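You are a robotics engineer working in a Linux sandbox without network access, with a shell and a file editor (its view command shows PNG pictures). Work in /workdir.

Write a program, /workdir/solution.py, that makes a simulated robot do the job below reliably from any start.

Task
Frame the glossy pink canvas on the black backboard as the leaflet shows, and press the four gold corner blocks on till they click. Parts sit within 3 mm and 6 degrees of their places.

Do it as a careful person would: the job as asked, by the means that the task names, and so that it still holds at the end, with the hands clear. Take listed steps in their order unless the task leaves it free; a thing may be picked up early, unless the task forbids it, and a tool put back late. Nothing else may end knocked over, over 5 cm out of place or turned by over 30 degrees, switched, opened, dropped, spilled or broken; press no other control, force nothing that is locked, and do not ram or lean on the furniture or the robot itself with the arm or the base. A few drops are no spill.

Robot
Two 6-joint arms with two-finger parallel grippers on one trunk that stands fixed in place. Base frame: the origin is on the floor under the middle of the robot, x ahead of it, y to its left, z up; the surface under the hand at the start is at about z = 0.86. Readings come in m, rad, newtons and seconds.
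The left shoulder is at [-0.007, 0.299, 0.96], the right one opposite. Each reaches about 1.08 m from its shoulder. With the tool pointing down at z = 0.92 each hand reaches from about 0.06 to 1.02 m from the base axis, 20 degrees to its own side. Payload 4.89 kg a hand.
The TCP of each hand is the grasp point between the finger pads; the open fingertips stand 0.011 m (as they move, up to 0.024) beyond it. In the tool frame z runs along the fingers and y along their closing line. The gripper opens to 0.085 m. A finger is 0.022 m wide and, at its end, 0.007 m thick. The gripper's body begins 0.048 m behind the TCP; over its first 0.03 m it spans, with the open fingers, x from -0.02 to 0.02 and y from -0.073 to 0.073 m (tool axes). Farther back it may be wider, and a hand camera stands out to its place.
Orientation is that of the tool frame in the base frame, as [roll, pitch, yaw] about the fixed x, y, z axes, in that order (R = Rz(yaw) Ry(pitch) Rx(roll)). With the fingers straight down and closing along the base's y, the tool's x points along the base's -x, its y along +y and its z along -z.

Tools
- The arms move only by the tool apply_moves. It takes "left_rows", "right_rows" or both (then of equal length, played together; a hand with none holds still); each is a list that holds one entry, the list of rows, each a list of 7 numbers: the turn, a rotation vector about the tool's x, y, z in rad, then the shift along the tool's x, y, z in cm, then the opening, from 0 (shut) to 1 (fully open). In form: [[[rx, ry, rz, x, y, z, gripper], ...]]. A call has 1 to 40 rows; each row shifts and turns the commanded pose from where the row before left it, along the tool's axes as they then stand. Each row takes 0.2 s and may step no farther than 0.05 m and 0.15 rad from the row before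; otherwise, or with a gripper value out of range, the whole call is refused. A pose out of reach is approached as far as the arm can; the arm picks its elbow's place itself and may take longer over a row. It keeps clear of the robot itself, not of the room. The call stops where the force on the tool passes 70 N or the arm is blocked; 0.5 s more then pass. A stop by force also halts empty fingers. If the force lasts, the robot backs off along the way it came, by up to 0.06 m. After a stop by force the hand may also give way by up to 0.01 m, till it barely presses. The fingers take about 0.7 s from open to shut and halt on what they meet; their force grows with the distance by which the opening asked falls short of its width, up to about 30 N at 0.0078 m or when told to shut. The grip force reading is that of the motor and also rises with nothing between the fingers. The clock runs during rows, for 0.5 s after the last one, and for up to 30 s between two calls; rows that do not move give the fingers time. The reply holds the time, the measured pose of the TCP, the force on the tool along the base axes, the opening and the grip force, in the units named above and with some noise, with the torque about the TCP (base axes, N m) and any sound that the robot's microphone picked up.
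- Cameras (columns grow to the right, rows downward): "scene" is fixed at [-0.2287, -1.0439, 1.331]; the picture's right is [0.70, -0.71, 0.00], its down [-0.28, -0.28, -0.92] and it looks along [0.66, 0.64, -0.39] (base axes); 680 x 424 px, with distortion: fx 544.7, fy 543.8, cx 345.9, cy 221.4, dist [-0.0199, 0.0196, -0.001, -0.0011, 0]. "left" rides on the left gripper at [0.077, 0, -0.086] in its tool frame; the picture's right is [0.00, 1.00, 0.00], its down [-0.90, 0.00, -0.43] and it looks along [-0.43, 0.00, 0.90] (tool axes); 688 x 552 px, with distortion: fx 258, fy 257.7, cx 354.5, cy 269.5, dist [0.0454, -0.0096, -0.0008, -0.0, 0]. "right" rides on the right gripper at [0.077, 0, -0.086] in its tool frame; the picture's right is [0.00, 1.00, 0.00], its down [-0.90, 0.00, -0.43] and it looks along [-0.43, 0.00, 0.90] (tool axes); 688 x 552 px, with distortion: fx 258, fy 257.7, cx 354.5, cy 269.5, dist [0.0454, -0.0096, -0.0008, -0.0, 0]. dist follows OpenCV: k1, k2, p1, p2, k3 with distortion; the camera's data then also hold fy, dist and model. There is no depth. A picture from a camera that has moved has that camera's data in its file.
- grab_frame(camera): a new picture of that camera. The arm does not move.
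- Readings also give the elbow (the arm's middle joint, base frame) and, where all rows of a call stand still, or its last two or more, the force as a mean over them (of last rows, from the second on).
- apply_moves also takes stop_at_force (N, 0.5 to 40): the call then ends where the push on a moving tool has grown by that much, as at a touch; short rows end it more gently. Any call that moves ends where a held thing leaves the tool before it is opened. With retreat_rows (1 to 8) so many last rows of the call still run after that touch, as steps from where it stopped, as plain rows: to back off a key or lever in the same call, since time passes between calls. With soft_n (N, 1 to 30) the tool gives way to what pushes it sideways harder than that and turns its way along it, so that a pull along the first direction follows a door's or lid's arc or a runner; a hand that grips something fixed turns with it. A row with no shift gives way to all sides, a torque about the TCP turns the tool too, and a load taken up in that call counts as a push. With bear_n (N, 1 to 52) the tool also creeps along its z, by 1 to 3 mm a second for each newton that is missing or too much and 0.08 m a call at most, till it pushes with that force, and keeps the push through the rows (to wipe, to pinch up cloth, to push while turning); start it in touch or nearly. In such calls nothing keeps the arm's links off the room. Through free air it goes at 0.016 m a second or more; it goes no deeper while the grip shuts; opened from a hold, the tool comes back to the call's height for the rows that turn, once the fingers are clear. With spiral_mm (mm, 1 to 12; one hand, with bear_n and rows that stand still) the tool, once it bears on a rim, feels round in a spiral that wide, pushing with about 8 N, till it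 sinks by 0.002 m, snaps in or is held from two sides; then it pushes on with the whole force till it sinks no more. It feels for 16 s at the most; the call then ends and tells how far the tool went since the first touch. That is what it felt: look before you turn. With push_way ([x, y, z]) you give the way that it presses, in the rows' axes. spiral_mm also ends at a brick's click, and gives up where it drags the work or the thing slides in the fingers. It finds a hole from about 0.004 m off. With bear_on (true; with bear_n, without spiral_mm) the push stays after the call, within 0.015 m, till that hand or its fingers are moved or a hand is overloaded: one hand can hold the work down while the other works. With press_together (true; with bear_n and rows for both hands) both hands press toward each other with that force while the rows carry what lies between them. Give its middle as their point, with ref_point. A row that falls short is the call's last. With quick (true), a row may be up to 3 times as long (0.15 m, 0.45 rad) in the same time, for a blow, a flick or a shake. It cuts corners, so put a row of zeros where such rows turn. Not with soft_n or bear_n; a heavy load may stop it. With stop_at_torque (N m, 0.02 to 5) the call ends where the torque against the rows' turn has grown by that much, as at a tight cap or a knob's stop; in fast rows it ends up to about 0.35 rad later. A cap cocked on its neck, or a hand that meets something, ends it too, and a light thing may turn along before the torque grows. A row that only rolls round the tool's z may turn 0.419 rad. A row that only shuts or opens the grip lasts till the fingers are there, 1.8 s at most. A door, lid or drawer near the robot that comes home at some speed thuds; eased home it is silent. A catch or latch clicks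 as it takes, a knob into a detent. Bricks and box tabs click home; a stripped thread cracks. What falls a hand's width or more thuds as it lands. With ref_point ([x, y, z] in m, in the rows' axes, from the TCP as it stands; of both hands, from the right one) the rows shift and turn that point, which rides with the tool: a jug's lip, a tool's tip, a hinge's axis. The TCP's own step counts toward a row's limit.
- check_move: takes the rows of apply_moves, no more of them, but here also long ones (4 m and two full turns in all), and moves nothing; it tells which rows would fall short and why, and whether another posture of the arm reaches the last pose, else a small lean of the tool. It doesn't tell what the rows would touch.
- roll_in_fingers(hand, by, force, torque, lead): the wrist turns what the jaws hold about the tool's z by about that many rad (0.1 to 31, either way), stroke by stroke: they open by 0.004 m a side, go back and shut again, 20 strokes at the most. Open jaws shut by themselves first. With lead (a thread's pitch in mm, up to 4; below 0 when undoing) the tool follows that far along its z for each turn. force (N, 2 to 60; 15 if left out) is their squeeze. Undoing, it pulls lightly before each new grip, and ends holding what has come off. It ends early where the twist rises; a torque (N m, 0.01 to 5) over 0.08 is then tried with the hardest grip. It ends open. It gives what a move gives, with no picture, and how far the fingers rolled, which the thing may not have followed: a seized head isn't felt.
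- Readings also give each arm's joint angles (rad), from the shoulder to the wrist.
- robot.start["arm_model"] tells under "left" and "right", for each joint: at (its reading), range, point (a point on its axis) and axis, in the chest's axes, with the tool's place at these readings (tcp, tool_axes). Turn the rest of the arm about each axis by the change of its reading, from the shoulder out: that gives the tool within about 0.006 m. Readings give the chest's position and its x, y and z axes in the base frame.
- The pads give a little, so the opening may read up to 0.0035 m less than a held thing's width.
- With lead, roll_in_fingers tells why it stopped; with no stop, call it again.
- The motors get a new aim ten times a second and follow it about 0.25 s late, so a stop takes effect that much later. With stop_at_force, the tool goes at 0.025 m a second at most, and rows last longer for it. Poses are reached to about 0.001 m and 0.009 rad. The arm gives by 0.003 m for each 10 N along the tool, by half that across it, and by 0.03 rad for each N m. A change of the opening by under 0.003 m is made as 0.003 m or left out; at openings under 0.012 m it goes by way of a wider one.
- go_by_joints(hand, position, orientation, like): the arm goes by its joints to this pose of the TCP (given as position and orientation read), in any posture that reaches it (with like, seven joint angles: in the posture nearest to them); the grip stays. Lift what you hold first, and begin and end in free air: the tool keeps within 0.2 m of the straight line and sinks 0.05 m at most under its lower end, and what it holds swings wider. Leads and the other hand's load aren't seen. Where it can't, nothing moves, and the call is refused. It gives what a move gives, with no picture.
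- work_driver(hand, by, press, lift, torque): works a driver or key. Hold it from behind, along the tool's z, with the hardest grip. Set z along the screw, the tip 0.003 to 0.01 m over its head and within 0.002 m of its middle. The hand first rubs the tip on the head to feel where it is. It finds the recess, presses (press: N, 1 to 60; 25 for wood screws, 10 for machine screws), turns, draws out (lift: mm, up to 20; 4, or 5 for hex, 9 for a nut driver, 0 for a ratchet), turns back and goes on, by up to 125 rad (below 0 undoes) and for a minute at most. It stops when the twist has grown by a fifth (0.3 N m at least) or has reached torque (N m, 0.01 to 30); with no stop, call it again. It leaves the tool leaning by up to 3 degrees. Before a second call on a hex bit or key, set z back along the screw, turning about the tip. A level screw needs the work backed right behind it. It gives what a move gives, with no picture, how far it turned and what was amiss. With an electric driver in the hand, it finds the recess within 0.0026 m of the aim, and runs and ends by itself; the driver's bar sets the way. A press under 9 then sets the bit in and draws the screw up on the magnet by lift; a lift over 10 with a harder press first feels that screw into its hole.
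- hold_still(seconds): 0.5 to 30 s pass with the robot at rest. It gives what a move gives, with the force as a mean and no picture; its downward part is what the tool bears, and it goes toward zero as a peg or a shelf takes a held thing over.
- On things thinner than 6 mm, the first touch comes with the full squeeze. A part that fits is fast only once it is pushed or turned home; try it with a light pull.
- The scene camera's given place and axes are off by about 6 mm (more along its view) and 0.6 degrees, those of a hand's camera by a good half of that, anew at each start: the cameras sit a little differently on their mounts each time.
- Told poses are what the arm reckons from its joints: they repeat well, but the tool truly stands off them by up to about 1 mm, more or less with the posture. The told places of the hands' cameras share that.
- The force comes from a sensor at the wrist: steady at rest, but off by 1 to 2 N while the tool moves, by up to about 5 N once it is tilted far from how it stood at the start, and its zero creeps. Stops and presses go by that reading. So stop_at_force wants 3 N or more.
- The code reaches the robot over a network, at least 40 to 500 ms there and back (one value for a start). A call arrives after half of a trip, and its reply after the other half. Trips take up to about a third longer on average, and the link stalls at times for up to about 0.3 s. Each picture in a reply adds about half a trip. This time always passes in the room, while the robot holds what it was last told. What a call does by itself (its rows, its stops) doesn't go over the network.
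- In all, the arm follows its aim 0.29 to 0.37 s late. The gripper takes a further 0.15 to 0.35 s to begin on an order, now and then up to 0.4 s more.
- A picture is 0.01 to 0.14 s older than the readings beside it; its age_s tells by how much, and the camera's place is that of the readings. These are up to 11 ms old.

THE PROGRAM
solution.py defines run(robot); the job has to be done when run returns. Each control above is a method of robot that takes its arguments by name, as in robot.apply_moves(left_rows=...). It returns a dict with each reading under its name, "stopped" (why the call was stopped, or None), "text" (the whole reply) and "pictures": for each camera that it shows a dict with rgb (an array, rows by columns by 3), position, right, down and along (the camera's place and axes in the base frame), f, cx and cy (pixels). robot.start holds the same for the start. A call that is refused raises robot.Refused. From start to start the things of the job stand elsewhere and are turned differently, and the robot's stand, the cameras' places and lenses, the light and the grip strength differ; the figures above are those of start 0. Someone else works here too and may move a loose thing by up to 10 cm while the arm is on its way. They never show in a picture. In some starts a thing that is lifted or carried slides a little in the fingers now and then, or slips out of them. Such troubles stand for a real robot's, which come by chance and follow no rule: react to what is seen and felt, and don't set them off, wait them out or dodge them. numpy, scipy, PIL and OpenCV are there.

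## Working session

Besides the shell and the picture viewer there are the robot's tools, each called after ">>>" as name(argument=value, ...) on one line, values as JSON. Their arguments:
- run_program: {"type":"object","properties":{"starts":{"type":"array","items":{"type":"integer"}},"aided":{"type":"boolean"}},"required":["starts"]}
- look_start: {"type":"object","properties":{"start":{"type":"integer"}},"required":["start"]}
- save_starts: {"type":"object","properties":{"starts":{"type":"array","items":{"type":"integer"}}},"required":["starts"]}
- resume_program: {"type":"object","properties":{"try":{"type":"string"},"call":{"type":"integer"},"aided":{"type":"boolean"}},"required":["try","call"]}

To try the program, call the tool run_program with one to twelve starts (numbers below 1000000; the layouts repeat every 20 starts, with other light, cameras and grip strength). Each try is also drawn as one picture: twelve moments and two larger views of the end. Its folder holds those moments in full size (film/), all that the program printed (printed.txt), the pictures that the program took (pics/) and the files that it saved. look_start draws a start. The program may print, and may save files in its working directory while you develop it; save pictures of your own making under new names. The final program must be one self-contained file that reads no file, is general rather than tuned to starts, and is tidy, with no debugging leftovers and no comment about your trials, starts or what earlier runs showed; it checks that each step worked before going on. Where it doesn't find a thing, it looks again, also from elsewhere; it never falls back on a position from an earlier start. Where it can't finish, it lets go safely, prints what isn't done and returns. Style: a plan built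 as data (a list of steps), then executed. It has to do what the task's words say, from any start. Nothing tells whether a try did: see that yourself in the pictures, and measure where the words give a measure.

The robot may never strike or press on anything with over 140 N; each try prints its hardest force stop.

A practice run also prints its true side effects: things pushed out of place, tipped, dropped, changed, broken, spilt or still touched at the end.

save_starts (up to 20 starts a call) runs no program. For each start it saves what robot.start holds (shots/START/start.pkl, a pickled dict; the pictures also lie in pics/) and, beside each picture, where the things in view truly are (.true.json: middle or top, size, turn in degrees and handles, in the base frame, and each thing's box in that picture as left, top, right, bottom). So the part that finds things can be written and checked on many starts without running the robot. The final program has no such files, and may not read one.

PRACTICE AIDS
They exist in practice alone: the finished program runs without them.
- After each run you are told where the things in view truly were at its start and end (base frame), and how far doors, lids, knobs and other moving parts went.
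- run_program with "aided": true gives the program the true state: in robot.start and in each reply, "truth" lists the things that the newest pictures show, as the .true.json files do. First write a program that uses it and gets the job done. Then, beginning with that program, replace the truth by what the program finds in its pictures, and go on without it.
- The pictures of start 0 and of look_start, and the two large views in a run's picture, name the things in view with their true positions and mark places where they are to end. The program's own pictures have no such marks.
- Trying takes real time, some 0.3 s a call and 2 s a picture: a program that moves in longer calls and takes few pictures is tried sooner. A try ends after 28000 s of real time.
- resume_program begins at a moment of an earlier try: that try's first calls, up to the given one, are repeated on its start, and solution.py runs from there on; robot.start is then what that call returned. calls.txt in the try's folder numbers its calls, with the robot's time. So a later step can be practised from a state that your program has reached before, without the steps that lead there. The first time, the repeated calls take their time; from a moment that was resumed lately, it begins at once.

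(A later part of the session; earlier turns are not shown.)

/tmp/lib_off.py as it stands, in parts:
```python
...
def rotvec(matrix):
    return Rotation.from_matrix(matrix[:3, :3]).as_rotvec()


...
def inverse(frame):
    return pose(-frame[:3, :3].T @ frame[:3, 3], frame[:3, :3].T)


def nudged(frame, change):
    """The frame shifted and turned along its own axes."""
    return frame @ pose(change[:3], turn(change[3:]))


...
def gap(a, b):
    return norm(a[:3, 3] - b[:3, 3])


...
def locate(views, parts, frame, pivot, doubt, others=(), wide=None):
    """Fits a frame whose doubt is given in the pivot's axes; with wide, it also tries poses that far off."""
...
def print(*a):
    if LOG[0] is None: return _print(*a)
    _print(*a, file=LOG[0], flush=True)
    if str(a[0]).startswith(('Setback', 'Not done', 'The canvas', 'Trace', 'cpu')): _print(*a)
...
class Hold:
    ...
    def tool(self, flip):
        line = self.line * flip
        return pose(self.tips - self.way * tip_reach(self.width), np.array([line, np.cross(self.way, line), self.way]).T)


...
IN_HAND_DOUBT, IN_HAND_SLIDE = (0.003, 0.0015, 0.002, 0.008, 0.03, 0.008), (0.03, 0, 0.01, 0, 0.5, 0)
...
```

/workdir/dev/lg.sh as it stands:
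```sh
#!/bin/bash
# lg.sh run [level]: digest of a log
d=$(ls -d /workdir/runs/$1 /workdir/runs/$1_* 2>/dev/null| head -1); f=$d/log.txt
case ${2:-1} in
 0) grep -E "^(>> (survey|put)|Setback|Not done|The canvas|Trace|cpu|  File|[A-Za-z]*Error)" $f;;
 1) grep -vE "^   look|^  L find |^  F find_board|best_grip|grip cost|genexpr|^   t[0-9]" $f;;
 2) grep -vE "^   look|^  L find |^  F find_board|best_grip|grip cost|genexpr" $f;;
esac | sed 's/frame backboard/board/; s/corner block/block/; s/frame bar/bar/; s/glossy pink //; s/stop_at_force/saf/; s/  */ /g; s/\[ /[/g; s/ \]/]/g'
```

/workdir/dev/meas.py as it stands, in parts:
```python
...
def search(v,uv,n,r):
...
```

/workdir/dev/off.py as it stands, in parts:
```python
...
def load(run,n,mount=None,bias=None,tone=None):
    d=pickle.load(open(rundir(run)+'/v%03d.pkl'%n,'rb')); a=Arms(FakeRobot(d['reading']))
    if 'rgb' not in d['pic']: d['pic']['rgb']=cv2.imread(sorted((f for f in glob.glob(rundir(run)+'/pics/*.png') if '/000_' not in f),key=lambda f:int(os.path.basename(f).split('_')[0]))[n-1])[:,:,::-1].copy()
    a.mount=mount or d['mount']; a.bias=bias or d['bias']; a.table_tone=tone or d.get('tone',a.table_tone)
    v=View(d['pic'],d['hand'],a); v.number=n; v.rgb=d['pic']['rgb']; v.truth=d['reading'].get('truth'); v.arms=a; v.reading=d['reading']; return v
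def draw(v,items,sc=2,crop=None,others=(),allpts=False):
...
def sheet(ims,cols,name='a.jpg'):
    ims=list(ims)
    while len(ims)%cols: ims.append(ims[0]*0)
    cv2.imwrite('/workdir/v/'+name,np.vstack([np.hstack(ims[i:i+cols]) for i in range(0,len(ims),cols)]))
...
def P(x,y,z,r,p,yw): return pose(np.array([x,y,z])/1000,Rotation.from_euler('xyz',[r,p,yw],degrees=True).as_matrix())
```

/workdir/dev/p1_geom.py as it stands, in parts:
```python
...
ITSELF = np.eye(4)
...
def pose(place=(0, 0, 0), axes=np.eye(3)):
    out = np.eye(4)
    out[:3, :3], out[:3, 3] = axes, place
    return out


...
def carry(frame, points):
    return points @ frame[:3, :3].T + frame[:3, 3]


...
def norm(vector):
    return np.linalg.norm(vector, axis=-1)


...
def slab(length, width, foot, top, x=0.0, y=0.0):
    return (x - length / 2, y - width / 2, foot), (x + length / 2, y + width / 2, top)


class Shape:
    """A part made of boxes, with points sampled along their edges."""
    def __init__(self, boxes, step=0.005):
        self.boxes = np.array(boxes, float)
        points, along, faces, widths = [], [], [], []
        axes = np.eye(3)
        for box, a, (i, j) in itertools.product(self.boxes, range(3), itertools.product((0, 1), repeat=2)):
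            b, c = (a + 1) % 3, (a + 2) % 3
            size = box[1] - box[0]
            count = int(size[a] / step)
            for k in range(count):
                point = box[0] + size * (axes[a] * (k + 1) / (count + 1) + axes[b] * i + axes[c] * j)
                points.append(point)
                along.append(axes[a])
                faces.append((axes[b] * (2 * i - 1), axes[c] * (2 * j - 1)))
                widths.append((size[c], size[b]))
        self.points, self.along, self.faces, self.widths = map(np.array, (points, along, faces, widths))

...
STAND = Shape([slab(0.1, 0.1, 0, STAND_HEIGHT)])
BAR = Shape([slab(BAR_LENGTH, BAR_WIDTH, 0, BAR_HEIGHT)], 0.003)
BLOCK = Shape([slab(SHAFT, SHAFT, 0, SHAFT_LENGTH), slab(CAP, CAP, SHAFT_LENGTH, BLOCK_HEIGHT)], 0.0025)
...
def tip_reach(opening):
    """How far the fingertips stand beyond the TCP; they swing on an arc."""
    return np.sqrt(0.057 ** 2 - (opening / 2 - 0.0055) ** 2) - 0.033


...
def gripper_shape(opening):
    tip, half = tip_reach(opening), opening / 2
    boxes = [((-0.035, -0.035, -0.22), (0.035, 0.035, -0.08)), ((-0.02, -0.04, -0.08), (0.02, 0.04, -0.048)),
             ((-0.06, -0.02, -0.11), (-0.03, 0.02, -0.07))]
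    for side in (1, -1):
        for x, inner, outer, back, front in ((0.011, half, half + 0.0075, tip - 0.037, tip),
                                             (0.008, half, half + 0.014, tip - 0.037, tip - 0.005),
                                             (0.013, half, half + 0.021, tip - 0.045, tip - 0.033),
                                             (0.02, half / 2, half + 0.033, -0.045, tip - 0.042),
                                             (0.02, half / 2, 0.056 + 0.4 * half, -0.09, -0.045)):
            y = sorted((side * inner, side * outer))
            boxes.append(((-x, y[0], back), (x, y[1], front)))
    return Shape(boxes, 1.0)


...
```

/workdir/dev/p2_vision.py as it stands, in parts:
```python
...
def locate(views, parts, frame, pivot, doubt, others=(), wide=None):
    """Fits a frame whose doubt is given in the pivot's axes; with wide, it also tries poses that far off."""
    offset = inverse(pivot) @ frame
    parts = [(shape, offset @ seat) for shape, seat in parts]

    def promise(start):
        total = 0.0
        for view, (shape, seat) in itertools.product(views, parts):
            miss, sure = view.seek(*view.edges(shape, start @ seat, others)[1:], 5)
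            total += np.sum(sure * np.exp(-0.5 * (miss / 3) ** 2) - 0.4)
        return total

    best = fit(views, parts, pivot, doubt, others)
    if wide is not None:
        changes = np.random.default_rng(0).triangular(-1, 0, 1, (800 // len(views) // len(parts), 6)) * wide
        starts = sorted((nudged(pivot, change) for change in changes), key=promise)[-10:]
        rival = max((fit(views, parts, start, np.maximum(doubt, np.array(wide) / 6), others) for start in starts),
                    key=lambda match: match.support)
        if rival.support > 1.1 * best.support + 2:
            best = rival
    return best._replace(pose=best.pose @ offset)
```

```bash
cd /workdir; dev/lg.sh 012_start7 2 | awk '/>> insert right \[-91. -91/{n++} n>=1' | head -30 | cut -c1-170; dev/lg.sh 012_start7 2 | awk '/>> insert right \[-91. 91/{n++} n>=1' | head -40 | cut -c1-170;
```

```text
>> insert right [-91. -91. 8.5] rpy[0. 0. 0.] t424 call 222
 t427 c223 r [352.7 -100.2 1003.6] e[-0.5 0.3 0.4] F[0.2, 0.4, -0.7] op 30.0
 L regard block [93] 0.70 n80 [350. -100.4 936.9] rpy[-0.6 -0.2 -90.1] moved 2.7 0.4 err [0.3 0.8 1.4] T 90.0 1
 F sight_board board [93] 0.91 n317 [448.5 -3.9 859.7] rpy[-0.1 -0.2 0.1] err [0.4 0.2 -0.3] T -90.0 0
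 t429 c225 r [354.5 -99.7 1001.2] e[-0.3 0.5 0.4] F[0.3, 0.0, -0.5] op 30.0
 t433 c226 r [354.9 -99.5 954.] e[0.1 0.7 0.2] F[-0.8, -0.9, 3.6] op 30.0 saf
 L regard block [94] 0.73 n78 [353.8 -99.6 886.9] rpy[0.1 0.2 -89.7] moved 0.8 0.1 err [0.7 0.3 1.4] T 90.0 1
 F sight_board board [94] 0.87 n235 [449. -3.1 859.4] rpy[0.4 -0.1 0.4] err [1. 0.8 -0.6] T -90.0 0
 t436 c228 r [356. -98.9 953.9] e[-3.8 -4.5 0.6] F[0.3, -0.6, 3.0] op 30.0 saf stopped in row 2
 L regard block [95] 0.73 n78 [354.4 -99. 887.] rpy[0. 0.3 -89.7] moved 0.4 0.1 err [0.4 -0.2 1.5] T 90.0 1
 F sight_board board [95] 0.93 n261 [448.8 -3.2 859.4] rpy[0.4 0. 0.4] err [0.8 0.7 -0.6] T -90.0 0
 t439 c230 r [357.2 -98.1 953.9] e[-2.8 -3.8 0.7] F[0.4, 0.7, 1.9] op 30.0 saf stopped in row 3
 L regard block [96] 0.73 n79 [355.3 -98.1 887.1] rpy[-0.2 0. -89.8] moved 0.3 0.1 err [0.3 -0.1 1.6] T 90.0 1
 F sight_board board [96] 0.89 n258 [448.8 -2.9 859.2] rpy[0.5 0. 0.4] err [0.8 1. -0.8] T -90.0 0
 t441 c232 r [357.2 -97.8 953.6] e[-2.9 -3.3 0.8] F[0.0, 0.8, 0.7] op 30.0 saf stopped in row 2
 L regard block [97] 0.72 n79 [355.5 -98. 886.9] rpy[0.1 -0.3 -89.9] moved 0.3 0.2 err [0.4 0.1 2.4] T 90.0 1
 F sight_board board [97] 0.92 n250 [448.5 -3.8 859.6] rpy[0.3 -0.1 0.4] err [1.4 1.2 -0.4] T -89.0 0
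 t444 c234 r [359.7 -95.8 951.7] e[-0.2 -0.2 -1.6] F[-2.2, -0.7, -0.1] op 30.0 saf
 t445 c235 r [359.7 -95.8 939.3] e[-0.2 -0.2 8.] F[0.0, -0.5, 1.2] op 30.0 saf stopped in row 7
 L regard block [98] 0.70 n81 [357.7 -96.6 872.9] rpy[-0.1 0. -89.4] moved 1.0 0.0 err [0.7 -0.6 2.4] T 91.0 1
 F sight_board board [98] 0.91 n205 [448.8 -3.8 859.6] rpy[0.3 -0. 0.5] err [0.8 1.2 -0.4] T -89.0 0
 t448 c237 r [360.6 -95.2 939.4] e[0.9 0.6 0.1] F[0.0, -0.5, 0.0] op 40.8
 t449 c238 r [359.7 -95.9 978.9] e[-0.5 -0.5 -0.5] F[0.1, -0.7, -0.5] op 40.8
>> sits [-91. -91. 8.5] rpy[0. 0. 0.] t449 call 239
 L sits block [99] 0.79 n91 [360.4 -96.7 869.5] rpy[-0.8 -0.1 0.9] moved 2.2 0.9 err [2.3 -0.3 -1.] T 91.0 0
 F sight_board board [99] 0.88 n320 [448.9 -3.9 859.3] rpy[0.3 -0.1 0.5] err [0.8 1. -0.7] T -89.0 0
 sits True
>> press [-91. -91. 8.5] rpy[0. 0. 0.] t449 call 239
 t452 c240 r [358.6 -95.4 975.8] e[-0. 0.2 -0.5] F[0.0, -0.4, 0.1] op 0.0
 t452 c241 r [358.6 -95.4 975.8] e[0. 0. 0.] F[0.1, -0.3, 0.1] op 0.0
>> insert right [-91. 91. 8.5] rpy[0. 0. 0.] t769 call 395
 t772 c396 r [351. 90.9 1002.7] e[0.2 0. -0.6] F[-0.3, 0.1, 0.1] op 30.0
 L regard block [155] 0.72 n79 [348.1 90.9 935.6] rpy[-1.1 0.3 -89.1] moved 2.6 0.9 err [0.7 -0.2 1.1] T 91.0 1
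 F sight_board board [155] 0.79 n362 [448. -4.7 860.6] rpy[0.2 -0.1 0.7] err [-0.1 -0.8 0.6] T -89.0 0
 L sight_board board [155] 0.79 n362 [447.9 -4.6 860.8] rpy[0.4 -0.2 0.7] moved 0.3 0.2 err [-0.2 -0.7 0.8] T -89.0 0
 t777 c398 r [352.3 90.4 1003.4] e[0.1 -0.1 0.6] F[-0.4, 0.4, 0.1] op 30.0
 t781 c399 r [351.6 89.8 955.3] e[-0.6 -0.7 -0.5] F[-0.2, 0.4, 0.1] op 30.0 saf
 L regard block [156] 0.75 n79 [350.3 89.3 888.1] rpy[0.1 -0.1 -89.3] moved 0.1 0.1 err [1.3 0.3 1.6] T 91.0 2
 F sight_board board [156] 0.86 n270 [448.1 -5.2 860.8] rpy[0.3 -0.2 0.7] err [0.1 -1.3 0.8] T -89.0 0
 t784 c401 r [357. 85. 955.] e[-0.3 -0. -0.6] F[-0.6, 1.1, -0.3] op 30.0 saf
 L regard block [157] 0.65 n81 [355.1 84. 888.8] rpy[0.1 0. -89.3] moved 1.2 0.1 err [-0. 0. 2.3] T 91.0 2
 F sight_board board [157] 0.84 n293 [447.7 -4.9 861.] rpy[0.2 -0.2 0.7] err [-0.4 -0.9 1.] T -89.0 0
 t786 c403 r [357.4 86.3 954.9] e[-0.3 0.2 0.1] F[0.0, 0.3, -0.1] op 30.0 saf
 L regard block [158] 0.72 n78 [355.9 86.7 887.8] rpy[-0.1 0.5 -89.3] moved 1.3 0.1 err [0.9 0.4 1.3] T 91.0 1
 F sight_board board [158] 0.85 n284 [448.1 -4.5 860.8] rpy[0.2 -0.2 0.7] err [0. -0.6 0.8] T -89.0 0
 t788 c405 r [358.3 85.8 955.8] e[0.9 0.2 0.4] F[-0.1, 0.4, -0.1] op 30.0 saf
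 L regard block [159] 0.74 n79 [355.4 84.5 890.] rpy[-0.3 -0.1 -89.3] moved 2.0 0.1 err [-0.5 -0.4 2.5] T 91.0 1
 F sight_board board [159] 0.84 n298 [447.9 -4.6 860.9] rpy[0.2 -0.1 0.7] err [-0.1 -0.7 0.9] T -89.0 0
 t792 c407 r [357.6 85.9 939.1] e[-0.7 -0.4 6.8] F[-0.4, 0.6, 1.0] op 30.0 saf stopped in row 8
 L regard block [160] 0.71 n82 [348.4 86.9 877.4] rpy[-3.9 0.2 -89.3] moved 8.0 3.9 err [-4.6 1.8 6.8] T 91.0 1
 F sight_board board [160] 0.91 n223 [447.8 -4.5 860.9] rpy[0.2 -0.2 0.7] err [-0.2 -0.6 0.9] T -89.0 0
 t795 c409 r [358.2 86.3 958.] e[0.6 0.4 -0.1] F[-0.6, 0.1, -0.7] op 30.0
 t797 c410 r [352.5 90.9 1005.1] e[-0.6 -0.3 0.1] F[0.1, 0.2, -0.8] op 30.0
 L regard block [161] 0.74 n80 [350.9 90.4 938.2] rpy[0.2 0.2 -89.2] moved 9.1 4.0 err [0.7 0.3 1.7] T 91.0 2
 F sight_board board [161] 0.79 n374 [447.8 -4.1 861.5] rpy[0.8 -0.2 0.8] err [-0.3 -0.4 1.5] T -89.0 0
 L sight_board board [161] 0.79 n374 [447.8 -4.1 861.6] rpy[0.9 -0.2 0.8] moved 0.1 0.1 err [-0.3 -0.3 1.6] T -89.0 0
 t802 c412 r [352.7 90.7 1003.7] e[0.5 -0.5 -0.5] F[-0.2, 0.5, -0.5] op 30.0
 t806 c413 r [352.1 91.3 957.5] e[-0.1 0.1 0.3] F[0.0, 0.5, 0.0] op 30.0 saf
 L regard block [162] 0.74 n80 [350.3 90.1 890.4] rpy[-0. -0.5 -89.2] moved 0.2 0.1 err [1.3 0.3 0.9] T 91.0 1
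 F sight_board board [162] 0.85 n289 [447.9 -4.8 860.9] rpy[0.3 -0.1 0.7] err [-0.1 -0.9 0.9] T -89.0 0
 t809 c415 r [357.7 86. 955.9] e[0.1 0.3 0.1] F[-0.2, 0.6, -0.1] op 30.0 saf
 L regard block [163] 0.72 n80 [354.6 84.8 890.3] rpy[-0.3 -0. -89.1] moved 1.9 0.1 err [-0.3 -0.2 1.8] T 91.0 1
 F sight_board board [163] 0.84 n299 [448. -4.8 860.8] rpy[0.2 -0.2 0.7] err [-0.1 -0.9 0.8] T -89.0 0
 t811 c417 r [358.1 86.7 953.7] e[-0.6 0.4 -0.2] F[0.1, 0.5, 0.1] op 30.0 saf
 L regard block [164] 0.70 n80 [356.3 86.3 887.2] rpy[0.1 0.3 -89.7] moved 1.4 0.1 err [0.3 0.2 1.7] T 90.0 1
 F sight_board board [164] 0.87 n286 [447.9 -4.4 860.9] rpy[0.2 -0.1 0.7] err [-0.1 -0.5 0.9] T -89.0 0
 t814 c419 r [358. 85.2 954.7] e[0.2 -1. -0.3] F[-0.2, 0.5, -0.3] op 30.0 saf
 L regard block [165] 0.74 n80 [355.5 84.4 889.] rpy[0.1 0.2 -89.1] moved 1.2 0.1 err [0.5 -0.7 2.5] T 91.0 1
 F sight_board board [165] 0.86 n289 [448. -4.6 860.9] rpy[0.2 -0.1 0.7] err [-0.1 -0.7 0.9] T -89.0 0
 t816 c421 r [358.2 87. 954.8] e[-0.2 0.7 0.5] F[-0.4, 0.6, 0.1] op 30.0 saf
```

```bash
cd /workdir; python3 - <<'E'
import re
s=open('dev/p1_geom.py').read()
s=s.replace("((-0.02, -0.04, -0.08), (0.02, 0.04, -0.048))","((-0.02, -0.04, -0.08), (0.02, 0.04, -0.053))")
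s=s.replace("""    tip, half = tip_reach(opening), opening / 2
""","""    tip, half, knuckle = tip_reach(opening), opening / 2, max(opening / 4, 0.008)
""")
s=s.replace("(0.02, half / 2, half + 0.033","(0.02, knuckle, half + 0.033").replace("(0.02, half / 2, 0.056","(0.02, knuckle, 0.056")
open('dev/p1_geom.py','w').write(s)
E
cat > dev/t4.py <<'E'
exec(open('/workdir/dev/off.py').read())
def pp(l):
    m=re.search(r'n\d+ \[(.*?)\] rpy\[(.*?)\]',l); return P(*map(float,m[1].split()),*map(float,m[2].split()))
def cases(pat, runs='012_*', phase=None):
    for f in sorted(glob.glob(f'/workdir/runs/{runs}/log.txt')):
        ph=None
        for l in open(f):
            if l.startswith('>> ') and 'best_grip' not in l: ph=l.split()[1]
            if pat in l and (phase is None or ph==phase):
                e=re.search(r'err \[(.*?)\]',l)
                if e and norm(np.array(e[1].split(),float))<4.5: yield f.split('/')[3],int(re.search(r'\[(\d+)',l)[1]),pp(l)
def terr(v,T,name,mid):
    c=carry(T,Z*mid); t=min((t for t in v.truth if t['name']==name),key=lambda t:norm(c-t['centre'])); return (c-t['centre'])*1000
E
cat > /tmp/a.py <<'E'
exec(open('/workdir/dev/t4.py').read())
C=[c for c in cases('L regard corner block',phase='insert') if c[2][2,3]>.882][::2]
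V=[load(r,n) for r,n,T in C]; print(len(V))
def test(sh,sl,cap,h):
    S=Shape([slab(sh,sh,0,sl),slab(cap,cap,sl,h)],.0025); E=[];Q=[]
    for v,(r,n,T) in zip(V,C):
        m=locate([v],[(S,ITSELF)],T,v.tool@pose(Z*.018),(0.003, 0.0015, 0.004, 0.008, 0.03, 0.008))
        E.append(np.r_[v.tool[:3,:3].T@terr(v,m.pose,'corner block',.0285),np.degrees(np.arcsin((v.tool[:3,:3].T@m.pose[:3,2])[:2]))]); Q.append(m.share)
    print(sh,sl,cap,h,'share %.3f'%np.mean(Q),'err',np.mean(E,0).round(2),'sd',np.std(E,0).round(2))
for a in ((.02,.046,.03,.054),(.02,.046,.03,.055),(.02,.047,.03,.055),(.02,.045,.03,.054),(.02,.046,.0305,.054),(.0195,.046,.03,.054),(.0205,.046,.03,.054),(.02,.0465,.03,.0545)): test(*a)
sheet([draw(v,[(BLOCK,T)],5,crop=(carry(T,Z*.035),90,110)) for v,(r,n,T) in list(zip(V,C))[::8][:3]],3)
E
python3 /tmp/a.py
```

```text
34
0.02 0.046 0.03 0.054 share 0.725 err [-0.49  0.06 -1.4  -1.11 -0.03] sd [0.71 0.6  0.89 1.26 0.47]
0.02 0.046 0.03 0.055 share 0.792 err [-0.76  0.02 -0.26 -0.79 -0.03] sd [0.64 0.58 0.68 1.26 0.48]
0.02 0.047 0.03 0.055 share 0.730 err [-0.79  0.03 -0.25 -0.81 -0.03] sd [0.67 0.58 0.68 1.25 0.49]
0.02 0.045 0.03 0.054 share 0.786 err [-0.48  0.05 -1.39 -1.1  -0.03] sd [0.67 0.6  0.88 1.27 0.47]
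0.02 0.046 0.0305 0.054 share 0.730 err [-0.9   0.03 -0.73 -1.47 -0.04] sd [0.68 0.58 0.72 1.27 0.47]
0.0195 0.046 0.03 0.054 share 0.736 err [ 0.14  0.04 -2.26 -1.25 -0.02] sd [0.69 0.57 0.67 1.27 0.49]
0.0205 0.046 0.03 0.054 share 0.686 err [-0.75  0.01 -1.18 -0.9  -0.04] sd [0.89 0.69 1.06 1.28 0.44]
0.02 0.0465 0.03 0.0545 share 0.729 err [-0.62  0.04 -0.85 -1.01 -0.03] sd [0.72 0.59 0.77 1.25 0.48]
```

View /workdir/v/a.jpg

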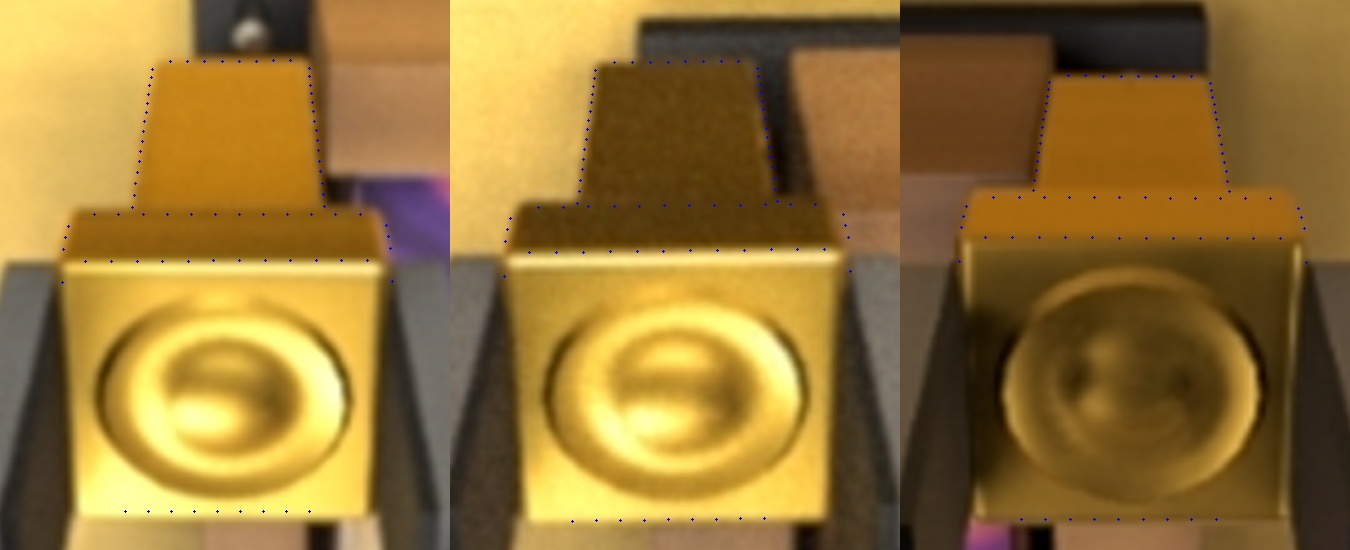

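```bash
cd /workdir; sed -i 's/^for a in .*/for a in ((.02,.046,.03,.0555),(.02,.046,.03,.056),(.02,.0455,.03,.055),(.02,.045,.03,.055),(.02,.046,.0296,.0555),(.0196,.046,.0296,.0555),(.0196,.046,.0296,.056),(.0196,.046,.03,.0555),(.0196,.0455,.0296,.055),(.0194,.046,.0294,.0555)): test(*a)/; /^sheet/d' /tmp/a.py; python3 /tmp/a.py
```

```text
34
0.02 0.046 0.03 0.0555 share 0.812 err [-0.96  0.03  0.38 -0.64 -0.03] sd [0.6  0.58 0.61 1.24 0.49]
0.02 0.046 0.03 0.056 share 0.819 err [-1.23  0.03  1.1  -0.51 -0.02] sd [0.56 0.58 0.58 1.21 0.51]
0.02 0.0455 0.03 0.055 share 0.811 err [-0.85  0.02 -0.18 -0.81 -0.03] sd [0.59 0.58 0.65 1.25 0.48]
0.02 0.045 0.03 0.055 share 0.811 err [-1.    0.02 -0.02 -0.82 -0.02] sd [0.54 0.59 0.64 1.25 0.5 ]
0.02 0.046 0.0296 0.0555 share 0.812 err [-0.57  0.03 -0.28 -0.33 -0.04] sd [0.59 0.59 0.66 1.23 0.48]
0.0196 0.046 0.0296 0.0555 share 0.819 err [-0.14  0.03 -0.83 -0.48 -0.02] sd [0.6  0.57 0.6  1.22 0.51]
0.0196 0.046 0.0296 0.056 share 0.818 err [-0.37  0.03 -0.19 -0.39 -0.01] sd [0.56 0.57 0.59 1.22 0.52]
0.0196 0.046 0.03 0.0555 share 0.811 err [-0.51  0.03 -0.21 -0.8  -0.02] sd [0.61 0.57 0.62 1.23 0.51]
0.0196 0.0455 0.0296 0.055 share 0.818 err [-0.03  0.04 -1.37 -0.65 -0.03] sd [0.6  0.57 0.62 1.23 0.5 ]
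0.0194 0.046 0.0294 0.0555 share 0.814 err [ 0.27  0.03 -1.48 -0.43 -0.02] sd [0.61 0.57 0.61 1.24 0.5 ]
```

```bash
cd /workdir; sed -i 's/^SHAFT, SHAFT_LENGTH, CAP, BLOCK_HEIGHT = .*/SHAFT, SHAFT_LENGTH, CAP, BLOCK_HEIGHT = 0.0197, 0.046, 0.0296, 0.056/' dev/p1_geom.py; cat > /tmp/a.py <<'E'
exec(open('/workdir/dev/t4.py').read())
C=[c for c in cases('L regard frame bar',phase='insert')][::4]
V=[load(r,n) for r,n,T in C]; print(len(V))
def test(l,w,h):
    S=Shape([slab(l,w,0,h)],.003); E=[];Q=[]
    for v,(r,n,T) in zip(V,C):
        m=locate([v],[(S,ITSELF)],T,v.tool@pose(Z*.018),(0.003, 0.0015, 0.004, 0.008, 0.03, 0.008))
        E.append(np.r_[v.tool[:3,:3].T@terr(v,m.pose,'frame bar',.023),np.degrees(np.arcsin((v.tool[:3,:3].T@m.pose[:3,2])[:2]))]); Q.append(m[1:])
    print(l,w,h,'share,n',np.mean(Q,0),'err',np.mean(E,0).round(2),'sd',np.std(E,0).round(2))
for a in ((.161,.018,.046),(.160,.018,.046),(.159,.018,.046),(.161,.0177,.046),(.160,.0177,.046),(.160,.0183,.046)): test(*a)
sheet([draw(v,[(BAR,locate([v],[(BAR,ITSELF)],T,v.tool@pose(Z*.018),IN_HAND_DOUBT).pose)],4,crop=(310,300,400,470)) for v,(r,n,T) in list(zip(V,C))[::10][:4]],4)
E
python3 /tmp/a.py
```

```text
35
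0.161 0.018 0.046 share,n [ 0.9254 88.3143] err [-0.15  0.04  0.14 -2.06 -0.02] sd [0.48 0.73 0.94 7.56 0.16]
0.16 0.018 0.046 share,n [ 0.9188 88.2286] err [ 0.3   0.05  0.02 -1.93 -0.03] sd [0.49 0.73 0.93 7.59 0.15]
0.159 0.018 0.046 share,n [ 0.9186 88.2571] err [ 0.74  0.05 -0.18 -1.79 -0.03] sd [0.48 0.73 1.01 7.61 0.15]
0.161 0.0177 0.046 share,n [ 0.9174 88.8857] err [-0.08  0.05 -1.1  -2.39 -0.03] sd [0.52 0.72 0.96 7.44 0.16]
0.16 0.0177 0.046 share,n [ 0.9186 89.    ] err [ 0.37  0.05 -1.23 -2.26 -0.03] sd [0.51 0.72 0.93 7.46 0.16]
0.16 0.0183 0.046 share,n [ 0.9035 88.8286] err [ 0.18  0.04  1.15 -1.53 -0.03] sd [0.49 0.74 1.05 7.65 0.15]
```

View /workdir/v/a.jpg

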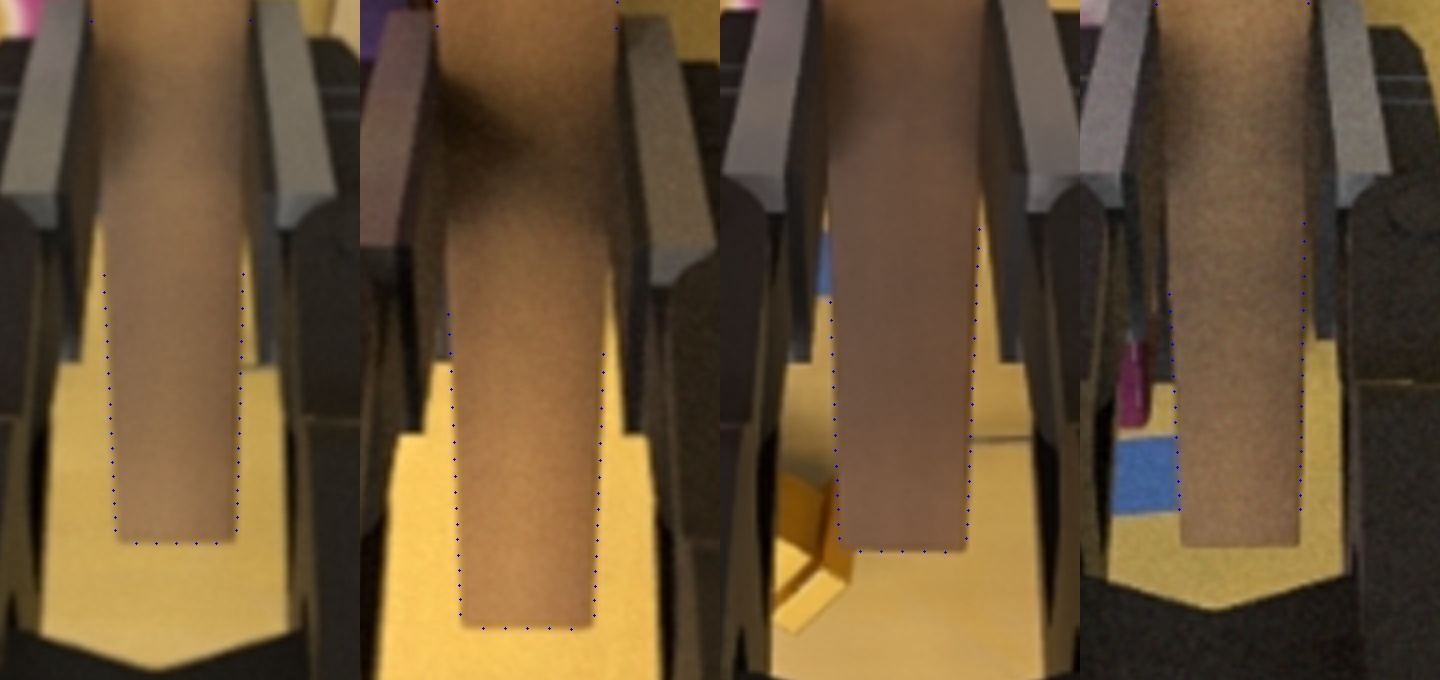

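```bash
cd /workdir; python3 - <<'E'
s=open('dev/p2_vision.py').read()
s=s.replace("""        if rival.support > 1.1 * best.support + 2:""","""        if rival.support > best.support and rival.share > best.share + 0.06:""")
open('dev/p2_vision.py','w').write(s)
E
cat > /tmp/a.py <<'E'
exec(open('/workdir/dev/t4.py').read())
rng=np.random.default_rng(0)
for pat,S,ph,k in (('L regard frame bar',BAR,'insert',7),('L regard corner block',BLOCK,'insert',5),('L regard corner block',BLOCK,'pick',2)):
  C=list(cases(pat,phase=ph))[::k]; bad=0; tot=0; t0=time.time()
  for r,n,T in C:
    v=load(r,n); pv=v.tool@pose(Z*.018)
    a=locate([v],[(S,ITSELF)],T,pv,IN_HAND_DOUBT); b=locate([v],[(S,ITSELF)],a.pose,pv,IN_HAND_DOUBT,wide=IN_HAND_SLIDE)
    if gap(a.pose,b.pose)>.0015: print('false rival',r,n,gap(a.pose,b.pose),a[1:],b[1:])
    for j in range(4):
        ch=rng.uniform(-1,1,6)*(.006,0,.006,0,.2,0); T2=nudged(pv,ch)@inverse(pv)@a.pose
        c=locate([v],[(S,ITSELF)],T2,pv,IN_HAND_DOUBT,wide=IN_HAND_SLIDE); d=inverse(a.pose)@c.pose; tot+=1
        if norm(d[:3,3])>.002 or norm(rotvec(d))>.04: bad+=1; print('  ',r,n,(ch[[0,2,4]]*(1e3,1e3,57)).round(),'left %.1fmm %.1fdeg share %.2f vs %.2f'%(norm(d[:3,3])*1000,np.degrees(norm(rotvec(d))),c.share,a.share))
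  print(pat,ph,bad,tot,'%.1fs'%((time.time()-t0)/tot))
E
python3 /tmp/a.py
```

```text
   012_start2 46 [-1.  3. -9.] left 4.3mm 5.9deg share 0.79 vs 0.83
   012_start4 39 [-2.  6. -5.] left 2.7mm 2.0deg share 0.93 vs 0.94
   012_start6 36 [-5.  4. -0.] left 3.0mm 0.8deg share 0.86 vs 0.92
   012_start6 36 [-5. -4. -0.] left 2.7mm 0.8deg share 0.87 vs 0.92
   012_start8 38 [ 3.  1. -6.] left 3.2mm 4.5deg share 0.95 vs 0.93
   012_start8 38 [-1.  5.  2.] left 2.4mm 1.7deg share 0.92 vs 0.93
   012_start8 38 [-4.  3. -4.] left 4.4mm 1.0deg share 0.95 vs 0.93
   012_start8 67 [ 3. -1. -7.] left 3.9mm 4.2deg share 0.88 vs 0.92
   012_start9 55 [ 0. -0. -6.] left 2.7mm 2.6deg share 0.91 vs 0.94
   012_start9 67 [ 0. -3.  1.] left 2.0mm 1.6deg share 0.86 vs 0.90
L regard frame bar insert 10 80 1.2s
   012_start7 108 [ 4. -5. -5.] left 1.6mm 2.4deg share 0.79 vs 0.73
   012_start8 98 [ 1.  1. -9.] left 2.7mm 3.8deg share 0.79 vs 0.77
L regard corner block insert 2 68 1.1s
   012_start5 70 [-0. -2. 11.] left 2.0mm 2.2deg share 0.86 vs 0.83
false rival 012_start7 115 0.001971934679781888 (np.float64(0.8046833828457193), 61) (np.float64(0.8526470182302592), 60)
   012_start7 115 [-3. -3.  4.] left 2.5mm 2.7deg share 0.85 vs 0.80
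   012_start7 115 [2. 1. 1.] left 2.0mm 2.4deg share 0.85 vs 0.80
   012_start7 115 [ -5.  -4. -11.] left 2.6mm 2.7deg share 0.86 vs 0.80
L regard corner block pick 4 36 1.1s
```

```bash
cd /workdir; python3 - <<'E'
s=open('dev/p1_geom.py').read()
s=s.replace("count = int(size[a] / step)","count = int((size / step)[a])")
s=s.replace("BAR_HEIGHT)], 0.003)","BAR_HEIGHT)], (0.004, 0.0013, 0.003))")
open('dev/p1_geom.py','w').write(s)
E
sed -i "s/,('L regard corner block',BLOCK,'insert',5),('L regard corner block',BLOCK,'pick',2))/,)/" /tmp/a.py; python3 /tmp/a.py
```

```text
   012_start2 57 [-4.  5. -0.] left 2.1mm 1.7deg share 0.93 vs 0.92
   012_start2 57 [-6.  1.  5.] left 2.3mm 1.8deg share 0.93 vs 0.92
   012_start4 39 [-2.  6. -5.] left 2.7mm 2.0deg share 0.92 vs 0.94
   012_start8 38 [  3.  -3. -11.] left 7.3mm 9.7deg share 0.89 vs 0.93
   012_start8 38 [ 3.  1. -6.] left 3.3mm 4.7deg share 0.95 vs 0.93
   012_start8 38 [-1.  5.  2.] left 2.6mm 1.4deg share 0.90 vs 0.93
   012_start8 38 [-4.  3. -4.] left 3.4mm 2.2deg share 0.93 vs 0.93
   012_start8 67 [ 4. -1.  7.] left 2.1mm 1.4deg share 0.88 vs 0.90
   012_start8 67 [4. 2. 7.] left 2.6mm 1.9deg share 0.87 vs 0.90
   012_start8 67 [ 3. -1. -7.] left 4.1mm 4.7deg share 0.88 vs 0.90
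   012_start8 67 [-5. -2. -5.] left 9.5mm 0.8deg share 0.87 vs 0.90
   012_start9 55 [ 0. -0. -6.] left 2.9mm 2.9deg share 0.93 vs 0.95
L regard frame bar insert 12 80 1.2s
```

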